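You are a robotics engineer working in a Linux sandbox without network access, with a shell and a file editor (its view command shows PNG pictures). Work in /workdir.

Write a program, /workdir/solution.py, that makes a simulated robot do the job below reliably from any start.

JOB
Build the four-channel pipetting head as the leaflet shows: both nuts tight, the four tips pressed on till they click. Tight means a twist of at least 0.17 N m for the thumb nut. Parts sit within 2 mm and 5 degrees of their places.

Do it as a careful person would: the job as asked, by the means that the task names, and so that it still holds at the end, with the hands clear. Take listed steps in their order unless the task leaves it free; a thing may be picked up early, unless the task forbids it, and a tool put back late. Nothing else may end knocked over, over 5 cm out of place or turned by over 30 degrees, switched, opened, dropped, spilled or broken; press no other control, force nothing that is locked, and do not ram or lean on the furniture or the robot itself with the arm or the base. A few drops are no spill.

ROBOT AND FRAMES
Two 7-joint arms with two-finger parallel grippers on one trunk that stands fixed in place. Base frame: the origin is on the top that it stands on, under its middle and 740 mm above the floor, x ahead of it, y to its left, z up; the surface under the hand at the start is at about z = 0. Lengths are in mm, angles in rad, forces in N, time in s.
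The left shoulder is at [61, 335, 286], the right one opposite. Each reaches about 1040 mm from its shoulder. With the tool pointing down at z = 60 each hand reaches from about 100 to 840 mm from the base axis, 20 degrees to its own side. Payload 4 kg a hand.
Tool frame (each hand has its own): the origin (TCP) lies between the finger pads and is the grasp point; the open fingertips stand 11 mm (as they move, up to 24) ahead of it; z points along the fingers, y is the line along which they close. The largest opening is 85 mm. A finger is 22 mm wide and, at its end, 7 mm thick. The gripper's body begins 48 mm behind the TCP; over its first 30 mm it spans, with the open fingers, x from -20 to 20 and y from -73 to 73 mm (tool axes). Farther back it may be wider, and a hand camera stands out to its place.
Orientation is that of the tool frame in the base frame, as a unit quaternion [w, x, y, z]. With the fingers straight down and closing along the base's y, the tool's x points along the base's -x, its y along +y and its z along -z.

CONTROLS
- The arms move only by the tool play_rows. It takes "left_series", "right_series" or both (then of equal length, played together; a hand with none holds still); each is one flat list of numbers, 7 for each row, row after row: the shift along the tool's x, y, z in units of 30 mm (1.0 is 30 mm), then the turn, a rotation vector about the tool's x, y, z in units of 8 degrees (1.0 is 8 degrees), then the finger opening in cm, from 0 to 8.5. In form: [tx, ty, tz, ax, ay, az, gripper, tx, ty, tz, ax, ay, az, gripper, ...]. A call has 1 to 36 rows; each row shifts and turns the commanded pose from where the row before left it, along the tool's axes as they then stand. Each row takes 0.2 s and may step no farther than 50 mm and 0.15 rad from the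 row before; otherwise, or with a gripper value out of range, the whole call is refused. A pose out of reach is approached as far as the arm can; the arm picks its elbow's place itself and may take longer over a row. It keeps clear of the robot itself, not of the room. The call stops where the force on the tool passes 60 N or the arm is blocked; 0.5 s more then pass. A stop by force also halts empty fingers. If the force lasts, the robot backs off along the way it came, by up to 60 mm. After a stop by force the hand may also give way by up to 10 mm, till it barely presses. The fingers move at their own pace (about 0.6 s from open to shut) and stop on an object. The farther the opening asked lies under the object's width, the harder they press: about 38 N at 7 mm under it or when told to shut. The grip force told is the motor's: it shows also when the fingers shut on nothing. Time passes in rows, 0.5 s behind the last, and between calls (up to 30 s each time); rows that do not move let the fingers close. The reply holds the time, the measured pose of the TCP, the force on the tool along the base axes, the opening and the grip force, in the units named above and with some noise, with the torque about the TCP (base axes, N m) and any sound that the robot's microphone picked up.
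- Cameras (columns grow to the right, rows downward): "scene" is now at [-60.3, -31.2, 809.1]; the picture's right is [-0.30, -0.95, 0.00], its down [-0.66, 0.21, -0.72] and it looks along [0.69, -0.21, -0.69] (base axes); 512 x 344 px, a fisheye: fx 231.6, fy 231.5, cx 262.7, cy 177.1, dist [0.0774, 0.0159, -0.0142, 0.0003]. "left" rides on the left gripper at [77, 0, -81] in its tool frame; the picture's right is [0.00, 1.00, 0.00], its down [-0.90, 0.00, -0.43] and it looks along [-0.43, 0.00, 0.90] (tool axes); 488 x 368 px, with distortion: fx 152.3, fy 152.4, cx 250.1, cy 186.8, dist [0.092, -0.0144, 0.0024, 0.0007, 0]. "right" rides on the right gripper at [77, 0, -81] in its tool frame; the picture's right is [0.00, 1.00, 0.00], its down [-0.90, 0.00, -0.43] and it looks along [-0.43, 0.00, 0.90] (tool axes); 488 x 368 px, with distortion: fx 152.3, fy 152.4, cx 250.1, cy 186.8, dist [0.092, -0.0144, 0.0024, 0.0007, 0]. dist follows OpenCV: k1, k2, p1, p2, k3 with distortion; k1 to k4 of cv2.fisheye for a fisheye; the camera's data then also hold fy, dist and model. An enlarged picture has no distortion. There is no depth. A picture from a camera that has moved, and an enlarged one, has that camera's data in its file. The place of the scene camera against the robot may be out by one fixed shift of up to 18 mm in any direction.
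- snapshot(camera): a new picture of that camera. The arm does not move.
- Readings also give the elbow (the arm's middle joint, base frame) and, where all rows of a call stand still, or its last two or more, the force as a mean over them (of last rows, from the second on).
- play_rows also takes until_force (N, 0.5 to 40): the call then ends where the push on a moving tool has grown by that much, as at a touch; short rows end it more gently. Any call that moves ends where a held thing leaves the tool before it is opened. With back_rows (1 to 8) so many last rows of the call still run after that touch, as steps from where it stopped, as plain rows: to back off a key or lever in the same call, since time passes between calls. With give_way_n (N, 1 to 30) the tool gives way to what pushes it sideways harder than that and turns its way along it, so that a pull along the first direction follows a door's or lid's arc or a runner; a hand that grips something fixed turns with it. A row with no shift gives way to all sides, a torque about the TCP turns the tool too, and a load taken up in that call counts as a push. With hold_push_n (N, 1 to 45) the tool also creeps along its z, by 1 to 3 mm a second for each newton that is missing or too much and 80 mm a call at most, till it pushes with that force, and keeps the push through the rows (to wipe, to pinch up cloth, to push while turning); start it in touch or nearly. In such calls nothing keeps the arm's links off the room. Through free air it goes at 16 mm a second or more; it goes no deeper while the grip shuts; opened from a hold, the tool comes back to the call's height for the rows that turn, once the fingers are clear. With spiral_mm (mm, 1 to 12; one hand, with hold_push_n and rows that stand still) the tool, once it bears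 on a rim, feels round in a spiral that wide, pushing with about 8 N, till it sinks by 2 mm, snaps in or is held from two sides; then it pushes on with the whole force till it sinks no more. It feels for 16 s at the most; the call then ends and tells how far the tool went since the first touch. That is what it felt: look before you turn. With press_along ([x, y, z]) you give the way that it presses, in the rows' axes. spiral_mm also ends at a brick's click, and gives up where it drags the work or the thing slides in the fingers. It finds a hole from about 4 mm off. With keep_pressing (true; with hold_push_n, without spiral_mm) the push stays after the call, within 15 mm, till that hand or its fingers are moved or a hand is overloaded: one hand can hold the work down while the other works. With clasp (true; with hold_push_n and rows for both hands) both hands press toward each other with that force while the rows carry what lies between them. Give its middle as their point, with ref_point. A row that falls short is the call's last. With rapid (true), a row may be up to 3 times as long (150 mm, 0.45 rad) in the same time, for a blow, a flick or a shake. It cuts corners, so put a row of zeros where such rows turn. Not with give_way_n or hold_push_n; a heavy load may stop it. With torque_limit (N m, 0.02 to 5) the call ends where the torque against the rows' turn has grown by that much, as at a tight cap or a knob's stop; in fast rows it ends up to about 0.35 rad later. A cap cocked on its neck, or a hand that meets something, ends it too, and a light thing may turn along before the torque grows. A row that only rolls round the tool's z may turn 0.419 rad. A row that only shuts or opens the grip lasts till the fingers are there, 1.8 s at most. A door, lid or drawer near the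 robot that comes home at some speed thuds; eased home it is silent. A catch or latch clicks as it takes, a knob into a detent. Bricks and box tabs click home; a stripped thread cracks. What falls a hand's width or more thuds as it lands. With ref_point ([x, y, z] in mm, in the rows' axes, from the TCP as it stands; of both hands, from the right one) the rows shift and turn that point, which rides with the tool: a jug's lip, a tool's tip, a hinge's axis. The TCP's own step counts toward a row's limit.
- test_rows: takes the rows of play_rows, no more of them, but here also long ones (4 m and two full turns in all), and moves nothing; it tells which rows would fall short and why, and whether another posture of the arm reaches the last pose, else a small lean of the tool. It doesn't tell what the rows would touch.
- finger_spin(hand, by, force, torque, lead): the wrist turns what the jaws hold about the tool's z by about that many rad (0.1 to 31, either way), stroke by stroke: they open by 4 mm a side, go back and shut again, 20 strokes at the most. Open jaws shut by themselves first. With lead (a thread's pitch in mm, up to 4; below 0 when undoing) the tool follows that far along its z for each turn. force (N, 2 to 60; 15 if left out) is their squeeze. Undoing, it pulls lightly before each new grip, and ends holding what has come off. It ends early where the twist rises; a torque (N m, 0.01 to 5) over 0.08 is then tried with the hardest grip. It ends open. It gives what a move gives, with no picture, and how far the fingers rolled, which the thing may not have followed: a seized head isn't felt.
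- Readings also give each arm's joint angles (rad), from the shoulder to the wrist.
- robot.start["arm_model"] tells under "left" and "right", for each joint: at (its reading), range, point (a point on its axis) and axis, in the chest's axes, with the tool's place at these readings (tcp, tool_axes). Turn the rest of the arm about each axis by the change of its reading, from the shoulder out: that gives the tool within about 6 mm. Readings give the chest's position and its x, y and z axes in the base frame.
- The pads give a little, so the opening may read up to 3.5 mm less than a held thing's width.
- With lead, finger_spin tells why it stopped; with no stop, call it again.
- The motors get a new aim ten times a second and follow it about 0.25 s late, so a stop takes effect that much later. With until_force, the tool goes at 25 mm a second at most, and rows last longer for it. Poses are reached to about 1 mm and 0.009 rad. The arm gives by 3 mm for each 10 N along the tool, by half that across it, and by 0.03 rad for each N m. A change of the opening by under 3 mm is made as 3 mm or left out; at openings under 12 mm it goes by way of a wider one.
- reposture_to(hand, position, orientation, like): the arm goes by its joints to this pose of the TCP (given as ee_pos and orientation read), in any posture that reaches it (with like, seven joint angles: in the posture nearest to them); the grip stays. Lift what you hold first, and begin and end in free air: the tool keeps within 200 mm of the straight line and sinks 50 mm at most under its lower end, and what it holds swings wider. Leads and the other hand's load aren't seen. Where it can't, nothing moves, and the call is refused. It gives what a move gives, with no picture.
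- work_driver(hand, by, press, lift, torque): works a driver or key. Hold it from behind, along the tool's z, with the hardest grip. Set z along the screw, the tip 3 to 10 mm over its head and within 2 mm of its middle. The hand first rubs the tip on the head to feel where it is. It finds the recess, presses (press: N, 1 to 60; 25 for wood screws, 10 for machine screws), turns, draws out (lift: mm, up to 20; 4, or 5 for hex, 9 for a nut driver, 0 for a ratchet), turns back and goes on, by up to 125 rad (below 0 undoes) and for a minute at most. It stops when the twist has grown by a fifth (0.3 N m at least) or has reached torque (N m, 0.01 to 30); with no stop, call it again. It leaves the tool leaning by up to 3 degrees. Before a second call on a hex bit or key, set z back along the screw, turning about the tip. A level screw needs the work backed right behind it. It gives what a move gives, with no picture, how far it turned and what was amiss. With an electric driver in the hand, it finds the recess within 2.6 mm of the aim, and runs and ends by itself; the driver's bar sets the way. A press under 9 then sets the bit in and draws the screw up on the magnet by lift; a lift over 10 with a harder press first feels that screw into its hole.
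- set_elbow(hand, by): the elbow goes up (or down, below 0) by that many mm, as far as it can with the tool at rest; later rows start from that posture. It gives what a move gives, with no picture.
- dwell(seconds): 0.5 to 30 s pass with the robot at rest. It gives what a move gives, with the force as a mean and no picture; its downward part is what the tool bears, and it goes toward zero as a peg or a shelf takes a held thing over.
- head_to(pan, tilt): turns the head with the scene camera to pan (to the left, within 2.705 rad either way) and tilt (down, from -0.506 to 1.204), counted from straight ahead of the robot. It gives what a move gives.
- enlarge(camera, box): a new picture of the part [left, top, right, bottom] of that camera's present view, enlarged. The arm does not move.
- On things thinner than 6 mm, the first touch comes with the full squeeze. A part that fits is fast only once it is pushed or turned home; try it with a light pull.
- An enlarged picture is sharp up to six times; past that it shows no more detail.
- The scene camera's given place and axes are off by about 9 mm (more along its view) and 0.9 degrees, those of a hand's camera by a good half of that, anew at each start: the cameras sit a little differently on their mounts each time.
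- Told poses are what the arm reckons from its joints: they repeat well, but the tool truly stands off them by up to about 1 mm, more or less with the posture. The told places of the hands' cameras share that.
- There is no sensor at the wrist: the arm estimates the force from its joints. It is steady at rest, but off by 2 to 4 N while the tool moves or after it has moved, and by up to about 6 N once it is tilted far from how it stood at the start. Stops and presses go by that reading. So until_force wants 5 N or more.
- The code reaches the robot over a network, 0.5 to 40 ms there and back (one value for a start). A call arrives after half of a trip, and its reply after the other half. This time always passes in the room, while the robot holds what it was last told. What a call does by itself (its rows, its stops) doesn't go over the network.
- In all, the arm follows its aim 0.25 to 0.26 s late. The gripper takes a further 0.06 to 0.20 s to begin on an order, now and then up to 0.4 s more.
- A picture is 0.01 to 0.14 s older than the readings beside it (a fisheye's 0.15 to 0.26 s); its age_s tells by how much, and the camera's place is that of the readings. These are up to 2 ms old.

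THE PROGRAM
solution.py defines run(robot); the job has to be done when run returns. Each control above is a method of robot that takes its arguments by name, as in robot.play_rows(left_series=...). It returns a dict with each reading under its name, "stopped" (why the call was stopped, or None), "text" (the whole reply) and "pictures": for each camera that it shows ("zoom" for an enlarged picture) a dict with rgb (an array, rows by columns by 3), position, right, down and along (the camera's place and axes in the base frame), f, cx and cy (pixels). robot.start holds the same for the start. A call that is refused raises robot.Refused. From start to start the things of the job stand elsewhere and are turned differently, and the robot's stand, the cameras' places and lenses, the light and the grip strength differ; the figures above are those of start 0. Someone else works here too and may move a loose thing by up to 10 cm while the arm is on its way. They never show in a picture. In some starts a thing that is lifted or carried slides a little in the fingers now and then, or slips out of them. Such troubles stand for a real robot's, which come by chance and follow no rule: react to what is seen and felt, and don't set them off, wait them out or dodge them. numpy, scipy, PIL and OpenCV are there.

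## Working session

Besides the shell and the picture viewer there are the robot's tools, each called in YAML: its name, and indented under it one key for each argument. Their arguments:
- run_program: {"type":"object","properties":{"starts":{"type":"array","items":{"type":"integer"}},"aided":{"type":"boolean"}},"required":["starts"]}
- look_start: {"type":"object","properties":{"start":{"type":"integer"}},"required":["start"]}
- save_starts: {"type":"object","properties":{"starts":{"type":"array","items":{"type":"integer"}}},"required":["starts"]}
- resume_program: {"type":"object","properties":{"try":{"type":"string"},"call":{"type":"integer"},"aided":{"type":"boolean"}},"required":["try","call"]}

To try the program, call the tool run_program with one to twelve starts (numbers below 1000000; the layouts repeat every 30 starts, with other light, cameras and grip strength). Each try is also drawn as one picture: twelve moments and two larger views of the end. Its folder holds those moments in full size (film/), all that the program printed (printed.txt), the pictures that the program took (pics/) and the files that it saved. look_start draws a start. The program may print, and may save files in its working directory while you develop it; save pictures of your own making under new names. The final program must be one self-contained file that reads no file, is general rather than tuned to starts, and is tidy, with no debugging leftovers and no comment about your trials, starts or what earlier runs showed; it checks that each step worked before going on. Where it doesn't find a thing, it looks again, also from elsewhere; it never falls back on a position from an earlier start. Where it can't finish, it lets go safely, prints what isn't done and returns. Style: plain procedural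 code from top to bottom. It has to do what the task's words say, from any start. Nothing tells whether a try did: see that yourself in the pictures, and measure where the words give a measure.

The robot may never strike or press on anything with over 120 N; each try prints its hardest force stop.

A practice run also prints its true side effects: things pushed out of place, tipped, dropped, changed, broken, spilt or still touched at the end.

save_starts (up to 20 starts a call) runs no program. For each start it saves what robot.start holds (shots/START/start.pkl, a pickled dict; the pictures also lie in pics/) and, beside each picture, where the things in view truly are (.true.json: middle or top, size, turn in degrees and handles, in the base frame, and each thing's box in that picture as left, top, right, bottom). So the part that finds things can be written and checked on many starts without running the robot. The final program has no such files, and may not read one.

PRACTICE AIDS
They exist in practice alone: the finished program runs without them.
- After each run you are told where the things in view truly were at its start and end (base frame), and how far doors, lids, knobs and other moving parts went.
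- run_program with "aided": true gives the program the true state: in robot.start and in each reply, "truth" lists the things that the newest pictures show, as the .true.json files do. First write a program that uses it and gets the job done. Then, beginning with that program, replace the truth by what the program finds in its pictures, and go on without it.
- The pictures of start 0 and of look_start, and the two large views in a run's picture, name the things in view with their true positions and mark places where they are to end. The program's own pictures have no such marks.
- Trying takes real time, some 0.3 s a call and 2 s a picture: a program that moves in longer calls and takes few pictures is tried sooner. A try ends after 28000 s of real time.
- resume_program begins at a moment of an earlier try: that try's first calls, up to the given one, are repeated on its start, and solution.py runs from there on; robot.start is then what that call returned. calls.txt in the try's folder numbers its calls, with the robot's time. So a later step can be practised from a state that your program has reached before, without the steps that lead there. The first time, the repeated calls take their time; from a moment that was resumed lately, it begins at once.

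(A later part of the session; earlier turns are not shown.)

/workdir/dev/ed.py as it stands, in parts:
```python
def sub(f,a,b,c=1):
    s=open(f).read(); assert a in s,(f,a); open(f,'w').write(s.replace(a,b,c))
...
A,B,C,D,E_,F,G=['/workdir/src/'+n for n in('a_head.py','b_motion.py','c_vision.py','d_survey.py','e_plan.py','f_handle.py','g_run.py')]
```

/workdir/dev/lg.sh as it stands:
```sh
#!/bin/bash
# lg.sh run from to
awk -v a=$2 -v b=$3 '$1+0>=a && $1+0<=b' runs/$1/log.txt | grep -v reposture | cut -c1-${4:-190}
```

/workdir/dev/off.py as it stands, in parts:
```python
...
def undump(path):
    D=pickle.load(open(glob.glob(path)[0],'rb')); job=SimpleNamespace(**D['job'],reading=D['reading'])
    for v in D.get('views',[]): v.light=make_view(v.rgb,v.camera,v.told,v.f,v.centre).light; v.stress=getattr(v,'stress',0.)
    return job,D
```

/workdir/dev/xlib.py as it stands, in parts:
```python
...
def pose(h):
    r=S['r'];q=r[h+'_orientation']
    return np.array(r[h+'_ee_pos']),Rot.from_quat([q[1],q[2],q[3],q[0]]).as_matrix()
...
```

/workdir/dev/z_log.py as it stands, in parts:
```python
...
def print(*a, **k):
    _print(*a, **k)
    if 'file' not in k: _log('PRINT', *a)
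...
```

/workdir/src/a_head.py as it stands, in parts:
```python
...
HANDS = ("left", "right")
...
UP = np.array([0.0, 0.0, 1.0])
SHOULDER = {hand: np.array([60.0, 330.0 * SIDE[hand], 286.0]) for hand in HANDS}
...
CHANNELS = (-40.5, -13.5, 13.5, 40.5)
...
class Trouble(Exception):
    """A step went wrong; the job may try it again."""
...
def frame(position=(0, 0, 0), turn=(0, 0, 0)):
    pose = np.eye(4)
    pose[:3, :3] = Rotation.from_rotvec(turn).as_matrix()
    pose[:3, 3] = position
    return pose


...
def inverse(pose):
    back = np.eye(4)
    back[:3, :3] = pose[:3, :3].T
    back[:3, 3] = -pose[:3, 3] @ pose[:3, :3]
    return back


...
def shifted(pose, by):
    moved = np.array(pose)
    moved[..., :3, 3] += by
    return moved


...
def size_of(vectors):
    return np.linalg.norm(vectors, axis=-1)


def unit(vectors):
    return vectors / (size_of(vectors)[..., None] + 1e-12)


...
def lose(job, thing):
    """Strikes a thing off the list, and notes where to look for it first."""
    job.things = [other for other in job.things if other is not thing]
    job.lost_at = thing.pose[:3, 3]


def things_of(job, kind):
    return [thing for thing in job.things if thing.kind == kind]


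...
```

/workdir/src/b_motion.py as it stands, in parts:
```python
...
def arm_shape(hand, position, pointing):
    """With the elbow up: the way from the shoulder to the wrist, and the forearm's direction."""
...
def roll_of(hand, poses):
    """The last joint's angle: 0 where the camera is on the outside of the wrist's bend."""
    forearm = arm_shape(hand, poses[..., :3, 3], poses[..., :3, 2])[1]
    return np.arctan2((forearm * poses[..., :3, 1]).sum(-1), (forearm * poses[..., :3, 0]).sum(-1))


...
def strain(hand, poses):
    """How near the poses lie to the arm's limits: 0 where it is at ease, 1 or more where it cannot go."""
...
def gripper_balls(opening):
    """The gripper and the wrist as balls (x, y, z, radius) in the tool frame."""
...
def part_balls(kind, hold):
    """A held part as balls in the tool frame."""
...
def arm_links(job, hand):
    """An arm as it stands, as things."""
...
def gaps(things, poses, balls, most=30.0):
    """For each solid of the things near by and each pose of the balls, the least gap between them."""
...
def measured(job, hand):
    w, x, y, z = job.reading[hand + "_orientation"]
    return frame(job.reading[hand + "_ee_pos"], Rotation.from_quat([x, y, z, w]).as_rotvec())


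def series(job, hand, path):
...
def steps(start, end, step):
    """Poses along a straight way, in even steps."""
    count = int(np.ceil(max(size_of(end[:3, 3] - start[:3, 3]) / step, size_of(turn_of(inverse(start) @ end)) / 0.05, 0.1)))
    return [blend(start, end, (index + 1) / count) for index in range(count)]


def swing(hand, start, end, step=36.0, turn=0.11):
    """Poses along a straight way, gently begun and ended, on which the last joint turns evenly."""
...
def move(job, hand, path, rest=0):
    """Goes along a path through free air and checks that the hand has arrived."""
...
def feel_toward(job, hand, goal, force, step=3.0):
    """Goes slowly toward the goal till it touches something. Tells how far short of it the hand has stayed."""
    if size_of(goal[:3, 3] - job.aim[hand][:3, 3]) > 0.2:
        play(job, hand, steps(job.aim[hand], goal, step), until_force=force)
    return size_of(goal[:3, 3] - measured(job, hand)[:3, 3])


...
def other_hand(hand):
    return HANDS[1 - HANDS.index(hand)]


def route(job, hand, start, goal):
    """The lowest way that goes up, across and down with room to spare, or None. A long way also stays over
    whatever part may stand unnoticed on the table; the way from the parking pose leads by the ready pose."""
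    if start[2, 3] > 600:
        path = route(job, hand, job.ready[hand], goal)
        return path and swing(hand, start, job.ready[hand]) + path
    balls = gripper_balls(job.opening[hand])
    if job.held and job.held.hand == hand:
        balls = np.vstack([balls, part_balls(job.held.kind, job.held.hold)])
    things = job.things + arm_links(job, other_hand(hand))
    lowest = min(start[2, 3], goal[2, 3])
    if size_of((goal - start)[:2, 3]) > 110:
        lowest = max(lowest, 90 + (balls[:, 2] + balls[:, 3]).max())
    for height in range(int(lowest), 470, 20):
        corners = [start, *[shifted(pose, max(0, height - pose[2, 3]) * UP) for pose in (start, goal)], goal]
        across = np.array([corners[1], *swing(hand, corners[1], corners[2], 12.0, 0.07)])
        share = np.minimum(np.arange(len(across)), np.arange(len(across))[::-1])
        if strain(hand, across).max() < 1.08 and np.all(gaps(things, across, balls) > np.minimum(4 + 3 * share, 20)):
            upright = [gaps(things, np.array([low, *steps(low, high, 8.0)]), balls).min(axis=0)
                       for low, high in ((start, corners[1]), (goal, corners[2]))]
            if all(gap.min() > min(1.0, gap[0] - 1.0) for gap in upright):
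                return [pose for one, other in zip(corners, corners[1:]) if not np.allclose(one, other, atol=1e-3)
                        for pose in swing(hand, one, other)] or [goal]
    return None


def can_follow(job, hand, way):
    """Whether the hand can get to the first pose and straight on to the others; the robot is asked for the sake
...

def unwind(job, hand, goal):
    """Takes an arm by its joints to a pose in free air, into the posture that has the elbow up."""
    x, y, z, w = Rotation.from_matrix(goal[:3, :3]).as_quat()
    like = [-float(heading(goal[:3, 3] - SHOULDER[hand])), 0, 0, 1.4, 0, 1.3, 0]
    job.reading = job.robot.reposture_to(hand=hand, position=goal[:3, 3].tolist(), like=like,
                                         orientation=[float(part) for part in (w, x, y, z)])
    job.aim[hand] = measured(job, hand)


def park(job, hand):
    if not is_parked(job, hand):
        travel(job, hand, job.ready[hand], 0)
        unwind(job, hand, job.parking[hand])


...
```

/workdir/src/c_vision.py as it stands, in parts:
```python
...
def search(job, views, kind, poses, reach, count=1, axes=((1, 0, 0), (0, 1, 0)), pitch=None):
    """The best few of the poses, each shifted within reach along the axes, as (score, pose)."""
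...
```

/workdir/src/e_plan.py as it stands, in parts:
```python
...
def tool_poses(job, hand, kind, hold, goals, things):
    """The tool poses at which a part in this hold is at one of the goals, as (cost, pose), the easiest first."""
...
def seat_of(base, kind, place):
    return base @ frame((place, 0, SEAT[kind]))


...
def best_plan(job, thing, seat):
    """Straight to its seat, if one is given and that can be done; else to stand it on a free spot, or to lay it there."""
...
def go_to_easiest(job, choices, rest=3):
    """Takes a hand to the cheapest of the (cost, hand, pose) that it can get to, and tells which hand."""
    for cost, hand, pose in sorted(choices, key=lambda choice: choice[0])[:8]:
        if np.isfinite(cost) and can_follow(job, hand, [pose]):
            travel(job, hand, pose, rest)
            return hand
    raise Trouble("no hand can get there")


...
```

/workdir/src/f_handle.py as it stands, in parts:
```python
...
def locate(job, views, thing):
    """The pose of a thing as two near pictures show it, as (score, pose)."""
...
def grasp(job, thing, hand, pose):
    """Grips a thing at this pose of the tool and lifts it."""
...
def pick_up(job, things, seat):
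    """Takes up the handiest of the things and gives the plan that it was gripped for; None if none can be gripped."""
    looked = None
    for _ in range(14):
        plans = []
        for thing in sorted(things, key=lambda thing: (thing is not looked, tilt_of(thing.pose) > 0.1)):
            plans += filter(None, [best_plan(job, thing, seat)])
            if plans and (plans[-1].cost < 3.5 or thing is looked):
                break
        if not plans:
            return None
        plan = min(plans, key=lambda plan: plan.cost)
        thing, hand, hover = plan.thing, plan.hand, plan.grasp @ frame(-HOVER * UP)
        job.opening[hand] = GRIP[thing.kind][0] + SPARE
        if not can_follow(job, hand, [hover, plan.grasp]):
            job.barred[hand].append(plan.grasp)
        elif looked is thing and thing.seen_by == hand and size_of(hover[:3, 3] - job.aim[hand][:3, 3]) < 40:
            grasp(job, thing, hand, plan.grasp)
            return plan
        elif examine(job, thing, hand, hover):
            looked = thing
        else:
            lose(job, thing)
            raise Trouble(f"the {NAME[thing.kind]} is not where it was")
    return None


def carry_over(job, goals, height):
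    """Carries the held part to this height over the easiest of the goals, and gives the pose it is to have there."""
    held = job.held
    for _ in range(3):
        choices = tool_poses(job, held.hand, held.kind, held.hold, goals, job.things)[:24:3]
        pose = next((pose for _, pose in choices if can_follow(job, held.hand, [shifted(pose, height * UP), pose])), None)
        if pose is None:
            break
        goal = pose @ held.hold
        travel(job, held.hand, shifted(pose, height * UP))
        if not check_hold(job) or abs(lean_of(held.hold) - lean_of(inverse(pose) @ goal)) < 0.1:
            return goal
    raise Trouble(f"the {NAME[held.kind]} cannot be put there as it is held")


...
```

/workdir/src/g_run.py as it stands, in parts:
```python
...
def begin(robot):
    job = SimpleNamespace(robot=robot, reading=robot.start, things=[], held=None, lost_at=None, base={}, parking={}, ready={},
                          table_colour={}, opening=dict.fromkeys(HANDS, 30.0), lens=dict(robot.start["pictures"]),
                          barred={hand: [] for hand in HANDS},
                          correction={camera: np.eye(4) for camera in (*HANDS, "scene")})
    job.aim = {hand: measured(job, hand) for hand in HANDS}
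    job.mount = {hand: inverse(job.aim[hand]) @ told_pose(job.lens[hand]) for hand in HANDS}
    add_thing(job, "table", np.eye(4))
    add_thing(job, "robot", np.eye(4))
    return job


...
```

```bash
cd /workdir && cat > dev/e8.py <<'EOF'
exec(open('dev/off.py').read())
def setpose(job,hand,pose):
    job.aim[hand]=pose; x,y,z,w=Rotation.from_matrix(pose[:3,:3]).as_quat()
    job.reading[hand+'_ee_pos']=pose[:3,3].tolist(); job.reading[hand+'_orientation']=[w,x,y,z]
def why(job,hand,pose):
    balls=gripper_balls(job.opening[hand])
    for t in job.things+arm_links(job,other_hand(hand)):
        for s in t.solids:
            g=gaps([SimpleNamespace(**{**vars(t),'solids':[s]})],pose[None],balls).min()
            if g<20: print('   ',t.kind,np.round(s),'%.1f'%g)
if __name__=='__main__':
  for path,place in (('runs/022_start30/dbg/026_loc.pkl',2),('runs/022_start32/dbg/040_loc.pkl',3),('runs/022_start37/dbg/025_loc.pkl',1)):
    job,D=undump(path); thing=D['thing']; thing.pose=locate(job,D['views'],thing)[1]; thing.seen_by='right'
    seat=seat_of(job.base['right'],'ring',CHANNELS[place]); plan=best_plan(job,thing,seat); hand=plan.hand
    print(path,hand,plan.direct,plan.grasp[:3,3],roll_of(hand,plan.grasp))
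    lose(job,thing); job.held=SimpleNamespace(kind='ring',hand=hand,hold=inverse(plan.grasp)@thing.pose); job.opening[hand]=8.4
    start=shifted(plan.grasp,25*UP); setpose(job,hand,start)
    for h in (0,50,100,200): print(' up',h,'strain %.2f'%strain(hand,shifted(start,h*UP))); why(job,hand,shifted(start,h*UP))
    ch=tool_poses(job,hand,'ring',job.held.hold,[(0,seat)],job.things)[:24:3]
    print([route(job,hand,start,shifted(p,83*UP)) is not None for _,p in ch])
EOF
python3 dev/e8.py
```

```text
runs/022_start30/dbg/026_loc.pkl right True [160.03 266.45  25.5 ] -1.208283030216871
 up 0 strain 0.00
    robot [ 60 330   0   0  52   0 345] 11.5
    robot [  0.   0.   0.   0.  65. -30. 451.] -2.7
 up 50 strain 0.00
    robot [ 60 330   0   0  52   0 345] 11.5
    robot [  0.   0.   0.   0.  65. -30. 451.] -0.9
 up 100 strain 0.09
    robot [ 60 330   0   0  52   0 345] 11.7
    robot [  0.   0.   0.   0.  65. -30. 451.] 6.0
 up 200 strain 0.44
    robot [ 60 330   0   0  52   0 345] 18.4
    robot [  0.   0.   0.   0.  65. -30. 451.] 10.0
[False, False, False, False]
runs/022_start32/dbg/040_loc.pkl right True [71.33 42.68 27.34] -0.338768749392173
 up 0 strain 0.00
    robot [ 0  0  0  0 55  0 45] 5.1
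    robot [  2   0  72  22   4 105 142] 8.6
 up 50 strain 0.00
    robot [  2   0  72  22   4 105 142] 1.3
 up 100 strain 0.00
    robot [  2   0  72  22   4 105 142] -5.6
 up 200 strain 0.00
[False]
runs/022_start37/dbg/025_loc.pkl right True [ 95.82 206.6   25.5 ] -1.7004943847623997
 up 0 strain 0.00
    robot [ 60 330   0   0  52   0 345] 14.2
    robot [  0.   0.   0.   0.  65. -30. 451.] 6.7
 up 50 strain 0.00
    robot [ 60 330   0   0  52   0 345] 14.2
    robot [  0.   0.   0.   0.  65. -30. 451.] 9.1
 up 100 strain 0.00
    robot [ 60 330   0   0  52   0 345] 14.2
    robot [  0.   0.   0.   0.  65. -30. 451.] 16.4
 up 200 strain 0.00
    robot [ 60 330   0   0  52   0 345] 14.2
    robot [  0.   0.   0.   0.  65. -30. 451.] 6.1
[False, False, False, False]
```

```bash
cd /workdir && dev/lg.sh 022_start40 1229 1404 150 | grep -v "feel 9 touch off.*foot 13[6-9]" | head -40; echo; dev/lg.sh 022_start40 185 360 150 | head -60
```

```text
1229.8 c523 locate tip right 0.60 [ 345.37 -362.61   15.78] tilt 0.00 moved [-0.77 -0.72  3.78] TRUE d=[ -6.63 -83.61   3.78] tilt 0 069_loc.jpg
1229.8 c524 grasp tip right hold [ 0.   0.  46.2] lean -0.00 tilt 0.00 roll 1.21 strain 0.71
1235.7 c526   feel 9  off [-0.57 -0.39  0.92] F [0.8, 0.5, 2.0] 
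1243.8 c531   held 1 0.31 0.40 d [ 2.82  0.2  14.77] dlean 0.079 open 10.8 TRUE d=[  0.37 -27.12  27.58] tilt 1 070_held.jpg
1245.9 c534   held 2 0.34 0.38 d [-2.46  0.    5.65] dlean -0.079 open 10.8 TRUE d=[ 37.53 -42.76  56.97] tilt 1 071_held.jpg
1254.2 c541   held 1 0.33 0.43 d [ 4.04  0.14 13.89] dlean 0.112 open 10.8 TRUE d=[  0.06 -27.05  25.58] tilt 1 072_held.jpg
1256.3 c544   held 2 0.36 0.38 d [-1.69 -0.09  4.39] dlean -0.054 open 10.8 TRUE d=[ 36.53 -42.44  55.48] tilt 1 073_held.jpg
1273.6 c557   held 1 0.40 0.46 d [ 0.05 -0.23  2.03] dlean -0.006 open 10.8 TRUE d=[  0.25 -26.86  25.98] tilt 1 074_held.jpg
1289.2 c569   held 1 0.39 0.43 d [ 1.78 -0.19  1.8 ] dlean 0.045 open 10.8 TRUE d=[ -0.84 -27.24  25.78] tilt 1 075_held.jpg
1296.7 c574   feel 9 touch off [ 0.79  0.3  16.48] F [0.7, 0.0, 1.3] foot 145.7
1300.5 c577   feel 9 touch off [-0.11 -0.05 15.78] F [1.1, -0.1, 0.7] foot 145.0
1303.1 c581   held 1 0.39 0.44 d [ 7.93 -0.02  8.79] dlean 0.239 open 10.8 TRUE d=[ -0.59 -27.08  25.87] tilt 1 076_held.jpg
1306.0 c583   feel 9 touch off [ 0.12  0.04 16.38] F [0.9, 1.3, 3.0] foot 145.6
1309.8 c586   feel 9 touch off [-0.55 -0.21 16.28] F [1.0, 1.0, 1.4] foot 145.5
1313.5 c589   feel 9 touch off [ 0.46  0.04 16.58] F [1.6, 1.9, 2.5] foot 145.8
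1316.0 c593   held 1 0.37 0.43 d [-0.82 -0.1   2.08] dlean -0.033 open 10.8 TRUE d=[ -0.92 -27.06  25.18] tilt 1 077_held.jpg
1319.0 c595   feel 9 touch off [ 0.33  0.24 16.48] F [1.5, 1.0, 2.9] foot 145.7
1319.9 c596 PRINT Trying again: the tip does not go in.
1327.6 c600   held 1 0.47 0.49 d [-1.08 -0.02  1.92] dlean -0.037 open 10.8 TRUE d=[ 127.83 -241.86   12.37] tilt 0 078_held.jpg
1330.9 c602   feel 8 touch off [1.04 0.12 4.58] F [2.1, 0.8, 2.5] foot 3.9
1334.6 c605 seat tip 0.56 [-0.93 -1.63  0.18] TRUE d=[ 127.93 -241.36  -11.97] tilt 0 079_seat.jpg real 2602
1334.6 c605 set_down tip [ 479.75 -520.43    0.03] 0.00
1341.3 c611 locate tip right 0.59 [ 351.11 -280.52   12.  ] tilt 0.00 moved [ 0.46 -3.34  0.  ] TRUE d=[-0.89 -1.52  0.  ] tilt 0 080_loc.jpg
1341.3 c612 grasp tip right hold [ 0.   0.  46.2] lean -0.00 tilt 0.00 roll 0.93 strain 0.71
1347.3 c614   feel 9  off [-0.41 -0.28  0.3 ] F [1.5, 0.1, 2.7] 
1359.2 c619   held 1 0.40 0.44 d [ 6.55  0.19 11.56] dlean 0.198 open 11.2 TRUE d=[-0.13 -1.2   0.1 ] tilt 1 081_held.jpg
1363.0 c621   feel 9 touch off [0.04 0.25 3.8 ] F [1.5, -0.3, 1.9] foot 133.0
1363.0 c622     play_rows stopped: None heard: snap
1365.5 c622   feel 22  off [0.8 0.3 8.1] F [-0.7, -1.0, 19.7] foot 127.1
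1369.6 c625 seat tip 0.58 [0.87 0.36 0.02] TRUE d=[-2.37 -2.75 -0.  ] tilt 4 082_seat.jpg real 2669
1378.4 c631 locate tip right 0.50 [ 478.89 -522.33    0.  ] tilt 0.00 moved [-1.04 -1.97 -0.03] TRUE d=[ 146.89 -416.33 -128.  ] tilt 4 083_loc.jpg
1378.4 c632 grasp tip right hold [ 0.   0.  46.2] lean -0.00 tilt 0.00 roll 1.61 strain 0.00
1384.0 c634   feel 9  off [0.71 0.13 0.4 ] F [0.2, 1.1, 2.2] 
1392.9 c639   held 1 0.51 0.51 d [ 0.48  0.02 -0.2 ] dlean 0.005 open 10.8 TRUE d=[ -1.64 -30.02  25.9 ] tilt 4 084_held.jpg
1396.7 c641   feel 9 touch off [0.56 0.21 4.1 ] F [0.4, -0.5, 1.9] foot 133.3
1396.7 c642     play_rows stopped: None heard: snap
1399.2 c642   feel 22  off [-0.1  0.   8.1] F [-3.1, -3.5, 22.4] foot 127.4
1403.4 c645 seat tip 0.64 [0.4  0.41 0.03] TRUE d=[ -1.5  -28.75  -0.  ] tilt 3 085_seat.jpg real 2742
1403.4 c645 PRINT The pipetting head is built.

 185.1 c96   feel 9  off [0.43 0.17 0.8 ] F [1.2, -0.4, 0.9] 
 192.8 c101   held 1 0.23 0.41 d [-0.04  0.1   6.94] dlean -0.000 open 8.0 TRUE d=[-0.4  -0.37  7.1 ] tilt 0 008_held.jpg
 194.9 c104   held 2 0.22 0.40 d [-0.09  0.05  7.06] dlean 0.002 open 8.0 TRUE d=[ 0.1  -0.57  6.9 ] tilt 0 009_held.jpg
 197.0 c105   SLID [-0.09  0.    7.06] 0.002
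 201.7 c107   feel 9  off [ 0.23 -0.39  2.24] F [0.1, -0.9, 6.0] foot 19.7
 206.2 c110 seat piston 0.49 [-0.18  0.08 -0.04] TRUE d=[-0.24 -0.75 -0.5 ] tilt 0 010_seat.jpg real 458
 212.4 c116 locate piston right 0.64 [304.82 164.02   4.  ] tilt 0.00 moved [-0.57 -0.73 -0.  ] TRUE d=[-0.18 -0.98 -0.5 ] tilt 0 011_loc.jpg
 212.4 c117 grasp piston right hold [ 0.   0.  82.2] lean -0.00 tilt 0.00 roll 0.45 strain 0.00
 217.0 c119   feel 9  off [-0.82 -0.22 -0.2 ] F [1.9, 1.0, 1.5] 
 225.1 c124   held 1 0.42 0.42 d [-0.07 -0.1   0.08] dlean -0.002 open 8.0 TRUE d=[ 0.3  -1.19  0.2 ] tilt 0 012_held.jpg
 229.9 c126   feel 9  off [-0.13 -0.03  2.5 ] F [1.1, -1.0, 6.9] foot 20.0
 234.0 c129 seat piston 0.48 [-0.14 -0.35  0.02] TRUE d=[-0.37 -0.75 -0.5 ] tilt 0 013_seat.jpg real 500
 239.5 c135 locate piston right 0.64 [320.67  81.52   4.  ] tilt 0.00 moved [-1.65 -0.95  0.  ] TRUE d=[-0.33 -0.48 -0.5 ] tilt 0 014_loc.jpg
 239.5 c136 grasp piston right hold [ 0.   0.  82.2] lean -0.00 tilt 0.00 roll 0.56 strain 0.00
 243.9 c138   feel 9  off [0.43 0.08 0.2 ] F [1.3, 0.9, 1.5] 
 251.8 c143   held 1 0.48 0.49 d [ 0.01 -0.11  0.53] dlean 0.002 open 8.0 TRUE d=[ 0.02 -0.45  0.3 ] tilt 0 015_held.jpg
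 256.6 c145   feel 9  off [ 0.5  -0.33  2.3 ] F [1.9, 1.1, 3.8] foot 19.8
 260.3 c148 seat piston 0.45 [ 0.43 -0.03  0.07] TRUE d=[-0.5  -0.75 -0.5 ] tilt 0 016_seat.jpg real 542
 266.9 c154 locate guide right 0.72 [440.13 116.81  14.  ] tilt 0.00 moved [2.   0.01 0.  ] TRUE d=[ 0.13 -1.19  0.  ] tilt 0 017_loc.jpg
 266.9 c155 grasp guide right hold [ 0.   0.  22.4] lean -0.00 tilt 0.00 roll 1.05 strain 0.00
 271.0 c157   feel 9  off [-0.43  0.09  0.4 ] F [3.2, -0.9, 1.0] 
 278.9 c162   held 1 0.26 0.52 d [ 0.1  -0.1   2.91] dlean -0.002 open 30.0 TRUE d=[-0.15 -0.83  2.7 ] tilt 0 018_held.jpg
 281.0 c165   held 2 0.26 0.53 d [ 0.12 -0.11  2.86] dlean 0.001 open 30.0 TRUE d=[-0.15 -0.33  2.4 ] tilt 0 019_held.jpg
 283.1 c166   SLID [0.12 0.   2.86] 0.001
 291.4 c168   feel 9 touch off [-0.2  -0.25  2.34] F [2.1, 1.4, 0.4] foot 61.8
 295.1 c171 seat guide 0.47 [-0.22 -0.04 -0.02] TRUE d=[-0.3  -0.25 -0.  ] tilt 0 020_seat.jpg real 612
 301.3 c177 locate ring right 0.72 [ 420.57 -131.79    0.  ] tilt 0.00 moved [ 1.83 -0.54  0.  ] TRUE d=[ 0.57 -0.79 -0.5 ] tilt 0 021_loc.jpg
 301.3 c178 grasp ring right hold [ 0.   0.  25.5] lean -0.00 tilt 0.00 roll 1.46 strain 0.33
 305.9 c180   feel 9  off [-0.37 -0.51  0.3 ] F [0.9, -0.3, 1.3] 
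 309.5 c184     play_rows stopped: stopped in row 9 (right hand): the held thing left the tool; the commanded pose is now the measured one heard: thud
 311.8 c184   MOVEFAIL right at [345.8 -68.1 170.9] goal [329.96 -55.07 179.4 ] [ 0.   -0.01 -0.03] [ 0.27  0.44 -0.65  1.89  0.33  0.93  0.72] ["righ
 311.8 c184 PRINT Trying again: the right hand did not get to [330. -55. 179.] (stopped in row 9 (right hand): the held thing left the tool; the comma
 317.9 c188 update right gone [] missing [] 022_upd.jpg
 317.9 c188     new ring [ 417.03 -102.28    0.  ] tilt 0.00 TRUE d=[ 0.03 -1.28 -0.5 ] tilt 180
 325.5 c194 locate ring right 0.65 [160.03  63.67   0.  ] tilt 0.00 moved [-1.03 -1.69  0.  ] TRUE d=[-0.97 -0.33 -0.5 ] tilt 0 023_loc.jpg
 325.5 c195 grasp ring right hold [ 0.   0.  25.5] lean -0.00 tilt 0.00 roll -0.93 strain 0.36
 329.9 c197   feel 9  off [0.27 0.23 0.7 ] F [-0.6, 0.8, -0.8] 
 333.5 c201     play_rows stopped: stopped in row 12 (right hand): the held thing left the tool; the commanded pose is now the measured one heard: thu
 336.3 c201   MOVEFAIL right at [225.6  18.1 169.7] goal [329.9  -54.41 179.6 ] [0.   0.   0.71] [ 0.8   0.38 -0.42  1.91  0.2   0.88 -0.47] ["right j
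 336.3 c201 PRINT Trying again: the right hand did not get to [330. -54. 180.] (stopped in row 12 (right hand): the held thing left the tool; the comm
 341.7 c205 update right gone [] missing [] 024_upd.jpg
 341.7 c205     new ring [201.8   33.84   0.  ] tilt 0.00 TRUE d=[-0.2  -1.16 -0.5 ] tilt 0
 350.3 c211 locate ring right 0.67 [256.99  47.67  12.  ] tilt 0.00 moved [1.52 1.66 0.  ] TRUE d=[-0.01 -0.33 -0.5 ] tilt 0 025_loc.jpg
 350.3 c212 grasp ring right hold [ 0.   0.  25.5] lean -0.00 tilt 0.00 roll -0.11 strain 0.15
 354.9 c214   feel 9  off [-0.09  0.53  0.7 ] F [2.2, 0.3, 1.6] 
```

```bash
cd /workdir && cat dev/ed.py && cp -r src old/src_022 && cat > /tmp/p.py <<'EOF'
exec(open('dev/ed.py').read())
s=open(B).read()
i=s.index('def route(job, hand, start, goal):'); j=s.index('def unwind(')
new='''def load_of(job, hand):
    """The gripper and what it holds, as balls."""
    held = job.held and job.held.hand == hand
    return np.vstack([gripper_balls(job.opening[hand]), *([part_balls(job.held.kind, job.held.hold)] if held else [])])


def clearance(job, hand, poses):
    """The room that the hand has at each pose. It needs less from the robot, which keeps clear of itself."""
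    robot = things_of(job, "robot") + arm_links(job, other_hand(hand))
    room = gaps([thing for thing in job.things if thing.kind != "robot"], np.array(poses), load_of(job, hand))
    return np.minimum(room.min(axis=0), gaps(robot, np.array(poses), load_of(job, hand)).min(axis=0) * 4 + 16)


def arch(job, hand, start, goal):
    """The lowest way that goes up, across and down with room to spare, or None. A long way also stays over
    whatever part may stand unnoticed on the table."""
    lowest = min(start[2, 3], goal[2, 3])
    if size_of((goal - start)[:2, 3]) > 110:
        lowest = max(lowest, 90 + load_of(job, hand)[:, 2:].sum(axis=1).max())
    for height in range(int(lowest), 470, 20):
        corners = [start, *[shifted(pose, max(0, height - pose[2, 3]) * UP) for pose in (start, goal)], goal]
        across = np.array([corners[1], *swing(hand, corners[1], corners[2], 12.0, 0.07)])
        share = np.minimum(np.arange(len(across)), np.arange(len(across))[::-1])
        at_ease = strain(hand, across).max() < max(1.08, strain(hand, start) + 0.05)
        if at_ease and np.all(clearance(job, hand, across) > np.minimum(4 + 3 * share, 20)):
            upright = [clearance(job, hand, [low, *steps(low, high, 8.0)]) for low, high in (corners[:2], corners[:1:-1])]
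            if all(room.min() > min(1.0, room[0] - 1.0) for room in upright):
                return [pose for one, other in zip(corners, corners[1:]) if not np.allclose(one, other, atol=1e-3)
                        for pose in swing(hand, one, other)] or [goal]
    return None


def way_out(job, hand, pose):
    """The pose a little to one side of this one from which the hand can rise most freely."""
    asides = [shifted(pose, (90 * np.cos(yaw), 90 * np.sin(yaw), 15)) for yaw in np.arange(12) * np.pi / 6]
    columns = [np.array([shifted(aside, rise * UP) for rise in range(0, 200, 20)]) for aside in asides]
    columns.sort(key=lambda column: 25 * strain(hand, column).max() - clearance(job, hand, column).min())
    return next((column[0] for column in columns[:6] if arch(job, hand, pose, column[0])), pose)


def robot_agrees(job, hand, path):
    """Asks the robot whether its joints and its own body let the hand follow a path."""
    marks = path[::-1][::int(np.ceil(len(path) / 36))][::-1]
    try:
        return "would fall short" not in job.robot.test_rows(**series(job, hand, marks))["text"]
    except job.robot.Refused:
        return True


def route(job, hand, goal, beyond=None):
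    """A free path to the goal, from which the hand can also go straight on to the pose beyond; or None.
    It leaves the parking pose by the ready pose, and tight corners sideways."""
    if goal is not job.ready[hand]:
        park(job, other_hand(hand))
    if is_parked(job, hand):
        start, lead = job.ready[hand], swing(hand, job.aim[hand], job.ready[hand])
    else:
        raise_elbow(job, hand)
        start, lead = job.aim[hand], []
    for detour in range(3):
        stops = [way_out(job, hand, start), *[job.ready[hand]] * (detour - 1), way_out(job, hand, goal)] if detour else []
        legs = [arch(job, hand, *ends) for ends in zip([start, *stops], [*stops, goal])]
        if all(legs):
            path = sum(legs, lead)
            if robot_agrees(job, hand, path + (steps(goal, beyond, 15.0) if beyond is not None else [])):
                return path
    return None


def raise_elbow(job, hand):
    """Brings the elbow back up if it has drifted aside of the upright plane through the shoulder and the wrist."""
    tool = measured(job, hand)
    aside = unit(np.cross(UP, arm_shape(hand, tool[:3, 3], tool[:3, 2])[0]))
    if abs((job.reading[hand + "_elbow"] - SHOULDER[hand]) @ aside) > 130 and job.aim[hand] is not job.raised_at:
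        job.reading = job.robot.set_elbow(hand=hand, by=200)
        job.aim[hand] = job.raised_at = measured(job, hand)


def is_parked(job, hand):
    return size_of(job.aim[hand][:3, 3] - job.parking[hand][:3, 3]) < 20


def travel(job, hand, goal, rest=3):
    path = route(job, hand, goal)
    if path is None:
        raise Trouble(f"the {hand} hand has no free way to {np.round(goal[:3, 3])}")
    move(job, hand, path, rest)


'''
open(B,'w').write(s[:i]+new+s[j:])
sub(B,'''    if not is_parked(job, hand):
        travel(job, hand, job.ready[hand], 0)
        unwind(job, hand, job.parking[hand])
''','''    """Takes an arm out of the way; one that is stuck first feels its way back and up."""
    if is_parked(job, hand):
        return
    try:
        travel(job, hand, job.ready[hand], 0)
    except Trouble:
        feel_toward(job, hand, job.aim[hand] @ frame(-40 * UP), 15, 5.0)
        feel_toward(job, hand, shifted(job.aim[hand], max(0, 380 - job.aim[hand][2, 3]) * UP), 15, 5.0)
        job.aim[hand] = measured(job, hand)
        if job.aim[hand][2, 3] < 280:
            raise
        unwind(job, hand, job.ready[hand])
    unwind(job, hand, job.parking[hand])
''')
sub(E_,'''        if np.isfinite(cost) and can_follow(job, hand, [pose]):
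            travel(job, hand, pose, rest)
            return hand''','''        path = np.isfinite(cost) and route(job, hand, pose)
        if path:
            move(job, hand, path, rest)
            return hand''')
sub(F,'if not can_follow(job, hand, [hover, plan.grasp]):','if not route(job, hand, hover, plan.grasp):')
sub(F,'if can_follow(job, held.hand, [shifted(pose, height * UP), pose])), None)','if route(job, held.hand, shifted(pose, height * UP), pose)), None)')
sub(G,'barred={hand: [] for hand in HANDS},','barred={hand: [] for hand in HANDS}, raised_at=None,')
EOF
python3 /tmp/p.py && cat > dev/e9.py <<'EOF'
__name__='x'; exec(open('dev/e8.py').read())
class R:
    Refused=ValueError
    def test_rows(s,**k): return {'text':'ok'}
raise_elbow=lambda *a:None
for path,place in (('runs/022_start30/dbg/026_loc.pkl',2),('runs/022_start32/dbg/040_loc.pkl',3),('runs/022_start37/dbg/025_loc.pkl',1)):
    job,D=undump(path); job.robot=R(); thing=D['thing']; thing.pose=locate(job,D['views'],thing)[1]; thing.seen_by='right'
    seat=seat_of(job.base['right'],'ring',CHANNELS[place]); plan=best_plan(job,thing,seat); hand=plan.hand
    lose(job,thing); job.held=SimpleNamespace(kind='ring',hand=hand,hold=inverse(plan.grasp)@thing.pose); job.opening[hand]=8.4
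    start=shifted(plan.grasp,25*UP); setpose(job,hand,start)
    for _,p in tool_poses(job,hand,'ring',job.held.hold,[(0,seat)],job.things)[:24:3]:
        t=time.time(); r=route(job,hand,shifted(p,83*UP)); print('%.2fs'%(time.time()-t), r and [np.round(q[:3,3]).astype(int).tolist() for q in r[::4]])
EOF
python3 dev/e9.py
```

```text
def sub(f,a,b,c=1):
    s=open(f).read(); assert a in s,(f,a); open(f,'w').write(s.replace(a,b,c))
def between(f,start,end,new):
    s=open(f).read(); i=s.index(start); j=s.index(end,i) if end else len(s); open(f,'w').write(s[:i]+new+s[j:])
A,B,C,D,E_,F,G=['/workdir/src/'+n for n in('a_head.py','b_motion.py','c_vision.py','d_survey.py','e_plan.py','f_handle.py','g_run.py')]
0.56s [[160, 255, 52], [160, 176, 66], [160, 176, 174], [185, 154, 201], [261, 86, 201], [341, 13, 201], [415, -53, 201], [409, -58, 192], [330, -58, 178]]
0.56s [[160, 255, 52], [160, 176, 66], [160, 176, 174], [195, 145, 201], [296, 54, 201], [398, -38, 201], [420, -58, 194], [337, -58, 180]]
0.55s [[160, 255, 52], [160, 176, 66], [160, 176, 121], [216, 96, 140], [274, 11, 159], [327, -65, 177], [372, -131, 192], [342, -78, 182]]
0.58s [[160, 255, 52], [160, 176, 66], [160, 176, 174], [196, 145, 201], [290, 59, 201], [379, -20, 201], [420, -58, 198], [354, -58, 182]]
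0.34s [[82, 43, 54], [161, 43, 67], [161, 43, 122], [213, -52, 144], [273, -163, 170], [328, -264, 194], [332, -260, 200], [332, -181, 200]]
0.07s [[96, 207, 63], [96, 207, 193], [106, 182, 221], [134, 110, 221], [165, 33, 221], [199, -55, 221], [230, -132, 221], [230, -132, 178]]
0.07s [[96, 207, 63], [96, 207, 193], [104, 186, 221], [127, 127, 221], [151, 66, 221], [177, 1, 221], [206, -72, 221], [230, -132, 221], [230, -132, 178]]
0.07s [[96, 207, 63], [96, 207, 193], [113, 163, 221], [163, 37, 221], [206, -71, 221], [230, -132, 221], [230, -132, 178]]
0.06s [[96, 207, 63], [96, 207, 193], [109, 174, 221], [148, 75, 221], [194, -42, 221], [230, -132, 221], [230, -132, 178]]
```

```bash
cd /workdir && cat > dev/sl.py <<'EOF'
import re,glob,sys,numpy as np
for f in sorted(glob.glob(sys.argv[1]+'/log.txt')):
    kind=None;n=0
    for l in open(f):
        m=re.search(r' grasp (\w+)',l)
        if m: kind=m.group(1);n+=1
        if ' held 1 ' in l:
            t=re.search(r'TRUE d=\[(.*?)\] tilt (\d+)',l); d=np.array(re.search(r' d \[(.*?)\]',l).group(1).split(),float)
            td=np.array(t.group(1).split(),float) if t else None
            sc=l.split()[4:6]
            if kind!='tip' and (td is not None and np.abs(td).max()<20 and (np.abs(td[:2]).max()>1.6 or abs(td[2]+.3)>1.4 or 3<int(t.group(2))<177) or float(sc[1])>max(.3,1.25*float(sc[0]))):
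                print(f[5:16],kind,l.strip()[:135])
        if 'left the tool' in l and 'play_rows' in l: print(f[5:16],kind,l.split()[0],'SLIP',l.split('one')[-1].strip())
        if 'feel 9 touch' in l and 'foot' in l and kind!='tip':
            z=float(l.split('foot')[1]); s={'piston':20,'guide':62,'ring':70,'cylinder':79,'clamp':119.5,'nut':133.3}[kind]
            if z>s+1.5: print(f[5:16],kind,l.split()[0],'STUCK',z)
    print(f[5:16],'grasps',n)
EOF
python3 dev/sl.py 'runs/022*'; dev/lg.sh 022_start31 160 215 170
```

```text
022_start30 ring 339.3 c199   held 1 0.53 0.79 d [ 0.97  0.12 -2.84] dlean 0.014 open 16.1 TRUE d=[ 0.33  0.09 -1.4 ] tilt 0 023_held.jpg
022_start30 ring 349.4 STUCK 71.8
022_start30 grasps 8
022_start31 ring 466.4 c268   held 1 0.69 0.72 d [ 0.68  0.04 -1.16] dlean 0.012 open 15.6 TRUE d=[ 0.61 -0.38  0.4 ] tilt 90 032_held.jpg
022_start31 ring 514.9 c293   held 1 0.64 0.65 d [ 0.77 -0.09 -1.19] dlean 0.001 open 16.1 TRUE d=[ 0.37  1.16 -1.09] tilt 90 036_held.jpg
022_start31 ring 572.9 c321   held 1 0.70 0.72 d [ 0.68 -0.19 -1.08] dlean 0.000 open 16.1 TRUE d=[ 0.9   0.67 -0.59] tilt 90 040_held.jpg
022_start31 grasps 20
022_start32 grasps 9
022_start33 grasps 20
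022_start34 piston 249.4 c140   held 1 0.32 0.41 d [ 7.01 -0.01 -9.61] dlean 0.113 open 8.0 TRUE d=[0.3  0.09 1.1 ] tilt 1 014_held.jpg
022_start34 cylinder 555.1 c320   held 1 0.48 0.48 d [-0.46  0.04 -2.11] dlean -0.052 open 16.0 TRUE d=[-0.4  -0.14  0.76] tilt 91 042_held.jpg
022_start34 grasps 22
022_start35 guide 281.3 SLIP 
022_start35 grasps 21
022_start36 grasps 15
022_start37 grasps 9
022_start38 piston 219.0 SLIP 
022_start38 nut 644.6 c379   held 1 0.43 0.54 d [-0.52  0.19  0.81] dlean 0.025 open 23.1  049_held.jpg
022_start38 grasps 16
022_start40 piston 192.8 c101   held 1 0.23 0.41 d [-0.04  0.1   6.94] dlean -0.000 open 8.0 TRUE d=[-0.4  -0.37  7.1 ] tilt 0 008_held.jpg
022_start40 guide 278.9 c162   held 1 0.26 0.52 d [ 0.1  -0.1   2.91] dlean -0.002 open 30.0 TRUE d=[-0.15 -0.83  2.7 ] tilt 0 018_held.jpg
022_start40 ring 309.5 SLIP heard: thud
022_start40 ring 333.5 SLIP heard: thud
022_start40 grasps 24
 165.8 c82 locate piston right 0.63 [273.22 328.27   4.  ] tilt 0.00 moved [-1.61  0.68  0.  ] TRUE d=[-0.78  0.27 -0.5 ] tilt 0 004_loc.jpg
 165.8 c83 grasp piston right hold [ 4.   0.  78.2] lean -0.00 tilt 0.00 roll -0.10 strain 0.76
 170.9 c85   feel 9  off [ 1.3  -1.31 -0.6 ] F [-0.7, 0.6, 1.1] 
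 174.3 c87 PRINT Trying again: the piston cannot be put there as it is held.
 181.5 c91   held 1 0.38 0.39 d [-0.35  0.02 -0.42] dlean -0.004 open 7.9 TRUE d=[-0.24  0.14 -0.41] tilt 0 005_held.jpg
 184.7 c93   feel 8  off [ 1.19 -0.36  0.6 ] F [-1.1, 0.3, 1.7] foot -0.1
 188.3 c96 seat piston 0.53 [ 0.04 -0.43 -0.08] TRUE d=[-0.64  0.84 -0.47] tilt 0 006_seat.jpg real 423
 188.3 c96 set_down piston [181.45  79.7    0.03] 0.00
 188.3 c99     set_elbow right 190.2 [ 1.02  0.53 -0.37  1.85  0.26  0.81 -0.35] [179.2, 76.2, 123.8]
 195.1 c103 locate piston right 0.54 [256.85 289.5    4.  ] tilt 0.00 moved [-0.1  -1.13  0.  ] TRUE d=[-1.15  0.5  -0.5 ] tilt 0 007_loc.jpg
 195.1 c104 grasp piston right hold [ 0.   0.  82.2] lean -0.00 tilt 0.00 roll -0.11 strain 0.39
 199.4 c106   feel 9  off [-0.55  0.3   0.3 ] F [-2.1, 0.0, 0.6] 
 207.0 c111   held 1 0.58 0.59 d [-0.35  0.22  0.38] dlean -0.005 open 7.9 TRUE d=[-0.69 -0.14  0.5 ] tilt 0 008_held.jpg
 211.8 c113   feel 9  off [-0.05  0.53  2.6 ] F [-0.4, -1.0, 5.8] foot 20.1
```

```bash
cd /workdir && dev/lg.sh 022_start31 440 625 165 | grep -v "feel\|held\|set_elbow"; dev/lg.sh 022_start35 276 330 165 | grep -v "feel\|held\|MOVEFAIL"; grep -h "plan " runs/022*/log.txt | cut -c1-100 | sort -k7 | awk '{print $NF}' | sort | uniq -c
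```

```text
 448.8 c260 locate ring left 0.60 [379.96 110.68   7.6 ] tilt 1.57 moved [-0.5   0.55  0.02] TRUE d=[ 0.74  0.24 -0.38] tilt 90 031_loc.jpg
 448.8 c260   plan ring [379.96 110.68   7.6 ] ('left', np.float64(4.7), False) 7s
 448.8 c261 grasp ring left hold [ 2.66  0.   23.4 ] lean -1.30 tilt 0.33 roll -0.29 strain 0.00
 473.4 c273 seat ring 0.76 [-1.17  1.36  0.15] TRUE d=[ 1.51 -1.68 -0.4 ] tilt 90 033_seat.jpg real 920
 473.4 c273 set_down ring [427.34 126.13   7.6 ] 1.57
 473.4 c273   plan ring [427.34 126.13   7.6 ] ('left', np.float64(2.8), False) 4s
 482.4 c279 locate ring left 0.78 [432.29 133.84   7.6 ] tilt 1.56 moved [-1.27  1.21  0.07] TRUE d=[ 0.24 -0.47 -0.33] tilt 90 034_loc.jpg
 482.4 c279   plan ring [432.29 133.84   7.6 ] ('left', np.float64(3.4), False) 5s
 494.9 c285 locate ring left 0.80 [432.48 133.25   7.6 ] tilt 1.57 moved [ 0.13 -0.53 -0.06] TRUE d=[ 0.37 -1.01 -0.39] tilt 90 035_loc.jpg
 494.9 c285   plan ring [432.48 133.25   7.6 ] ('left', np.float64(3.5), False) 5s
 494.9 c286 grasp ring left hold [ 4.34  0.   23.4 ] lean 1.30 tilt 0.27 roll 2.03 strain 0.33
 521.8 c298 seat ring 0.76 [ 0.84 -2.87  0.11] TRUE d=[ 0.17  3.26 -0.39] tilt 90 037_seat.jpg real 1016
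 521.8 c298 set_down ring [581.18 249.76   7.6 ] 1.57
 521.8 c298   plan ring [581.18 249.76   7.6 ] ('left', np.float64(5.9), False) 3s
 531.9 c304 locate ring left 0.77 [581.32 256.49   7.6 ] tilt 1.57 moved [ 0.14 -2.28 -0.01] TRUE d=[ 0.31  0.99 -0.4 ] tilt 90 038_loc.jpg
 531.9 c304   plan ring [581.32 256.49   7.6 ] ('left', np.float64(3.3), False) 5s
 551.1 c312 locate ring left 0.70 [582.28 254.64   7.6 ] tilt 1.57 moved [ 1.   -1.85  0.01] TRUE d=[ 1.31 -0.86 -0.39] tilt 90 039_loc.jpg
 551.1 c312   plan ring [582.28 254.64   7.6 ] ('left', np.float64(3.0), False) 5s
 551.1 c313 grasp ring left hold [ 4.5 -0.  22.2] lean 1.57 tilt 0.00 roll 1.73 strain 0.03
 579.7 c326 seat ring 0.67 [0.16 0.19 0.06] TRUE d=[ 0.6   0.57 -0.39] tilt 90 041_seat.jpg real 1114
 579.7 c326 set_down ring [506.6  483.07   7.6 ] 1.57
 579.7 c326   plan ring [506.6  483.07   7.6 ] ('left', np.float64(3.2), False) 4s
 589.0 c332 locate ring left 0.72 [506.67 474.74   7.6 ] tilt 1.56 moved [0.03 0.67 0.05] TRUE d=[ 0.63  1.24 -0.34] tilt 90 042_loc.jpg
 589.0 c332   plan ring [506.67 474.74   7.6 ] ('left', np.float64(5.9), False) 3s
 601.9 c338 locate ring left 0.76 [506.66 474.23   7.6 ] tilt 1.57 moved [-0.02 -0.5  -0.05] TRUE d=[ 0.61  0.73 -0.39] tilt 90 043_loc.jpg
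 601.9 c338   plan ring [506.66 474.23   7.6 ] ('left', np.float64(5.9), False) 3s
 601.9 c339 grasp ring left hold [-4.84  0.   24.95] lean 0.50 tilt 1.07 roll -2.62 strain 0.92
 288.3 c169 update left gone [] missing [] 017_upd.jpg
 288.3 c169     new guide [482.05 313.51  14.  ] tilt 0.00 TRUE d=[0.05 0.51 0.  ] tilt 0
 294.9 c175 locate guide left 0.79 [482.08 311.9   14.  ] tilt 0.00 moved [ 0.03 -1.62  0.  ] TRUE d=[ 0.08 -1.1   0.  ] tilt 0 018_loc.jpg
 294.9 c176 grasp guide left hold [-4.   0.  22.4] lean -0.00 tilt 0.00 roll 1.28 strain 0.17
 319.2 c188 seat guide 0.49 [0.16 0.58 0.07] TRUE d=[-0.14  0.46  0.  ] tilt 0 020_seat.jpg real 626
 327.5 c194 locate ring left 0.81 [367.45 485.91   0.  ] tilt 0.00 moved [2.97 1.48 0.  ] TRUE d=[-0.55 -0.09 -0.5 ] tilt 0 021_loc.jpg
 327.5 c195 grasp ring left hold [ 0.   0.  25.5] lean -0.00 tilt 0.00 roll 1.10 strain 0.75
     12 1s
      3 2s
      4 3s
      3 4s
      5 5s
      2 6s
      1 7s
```

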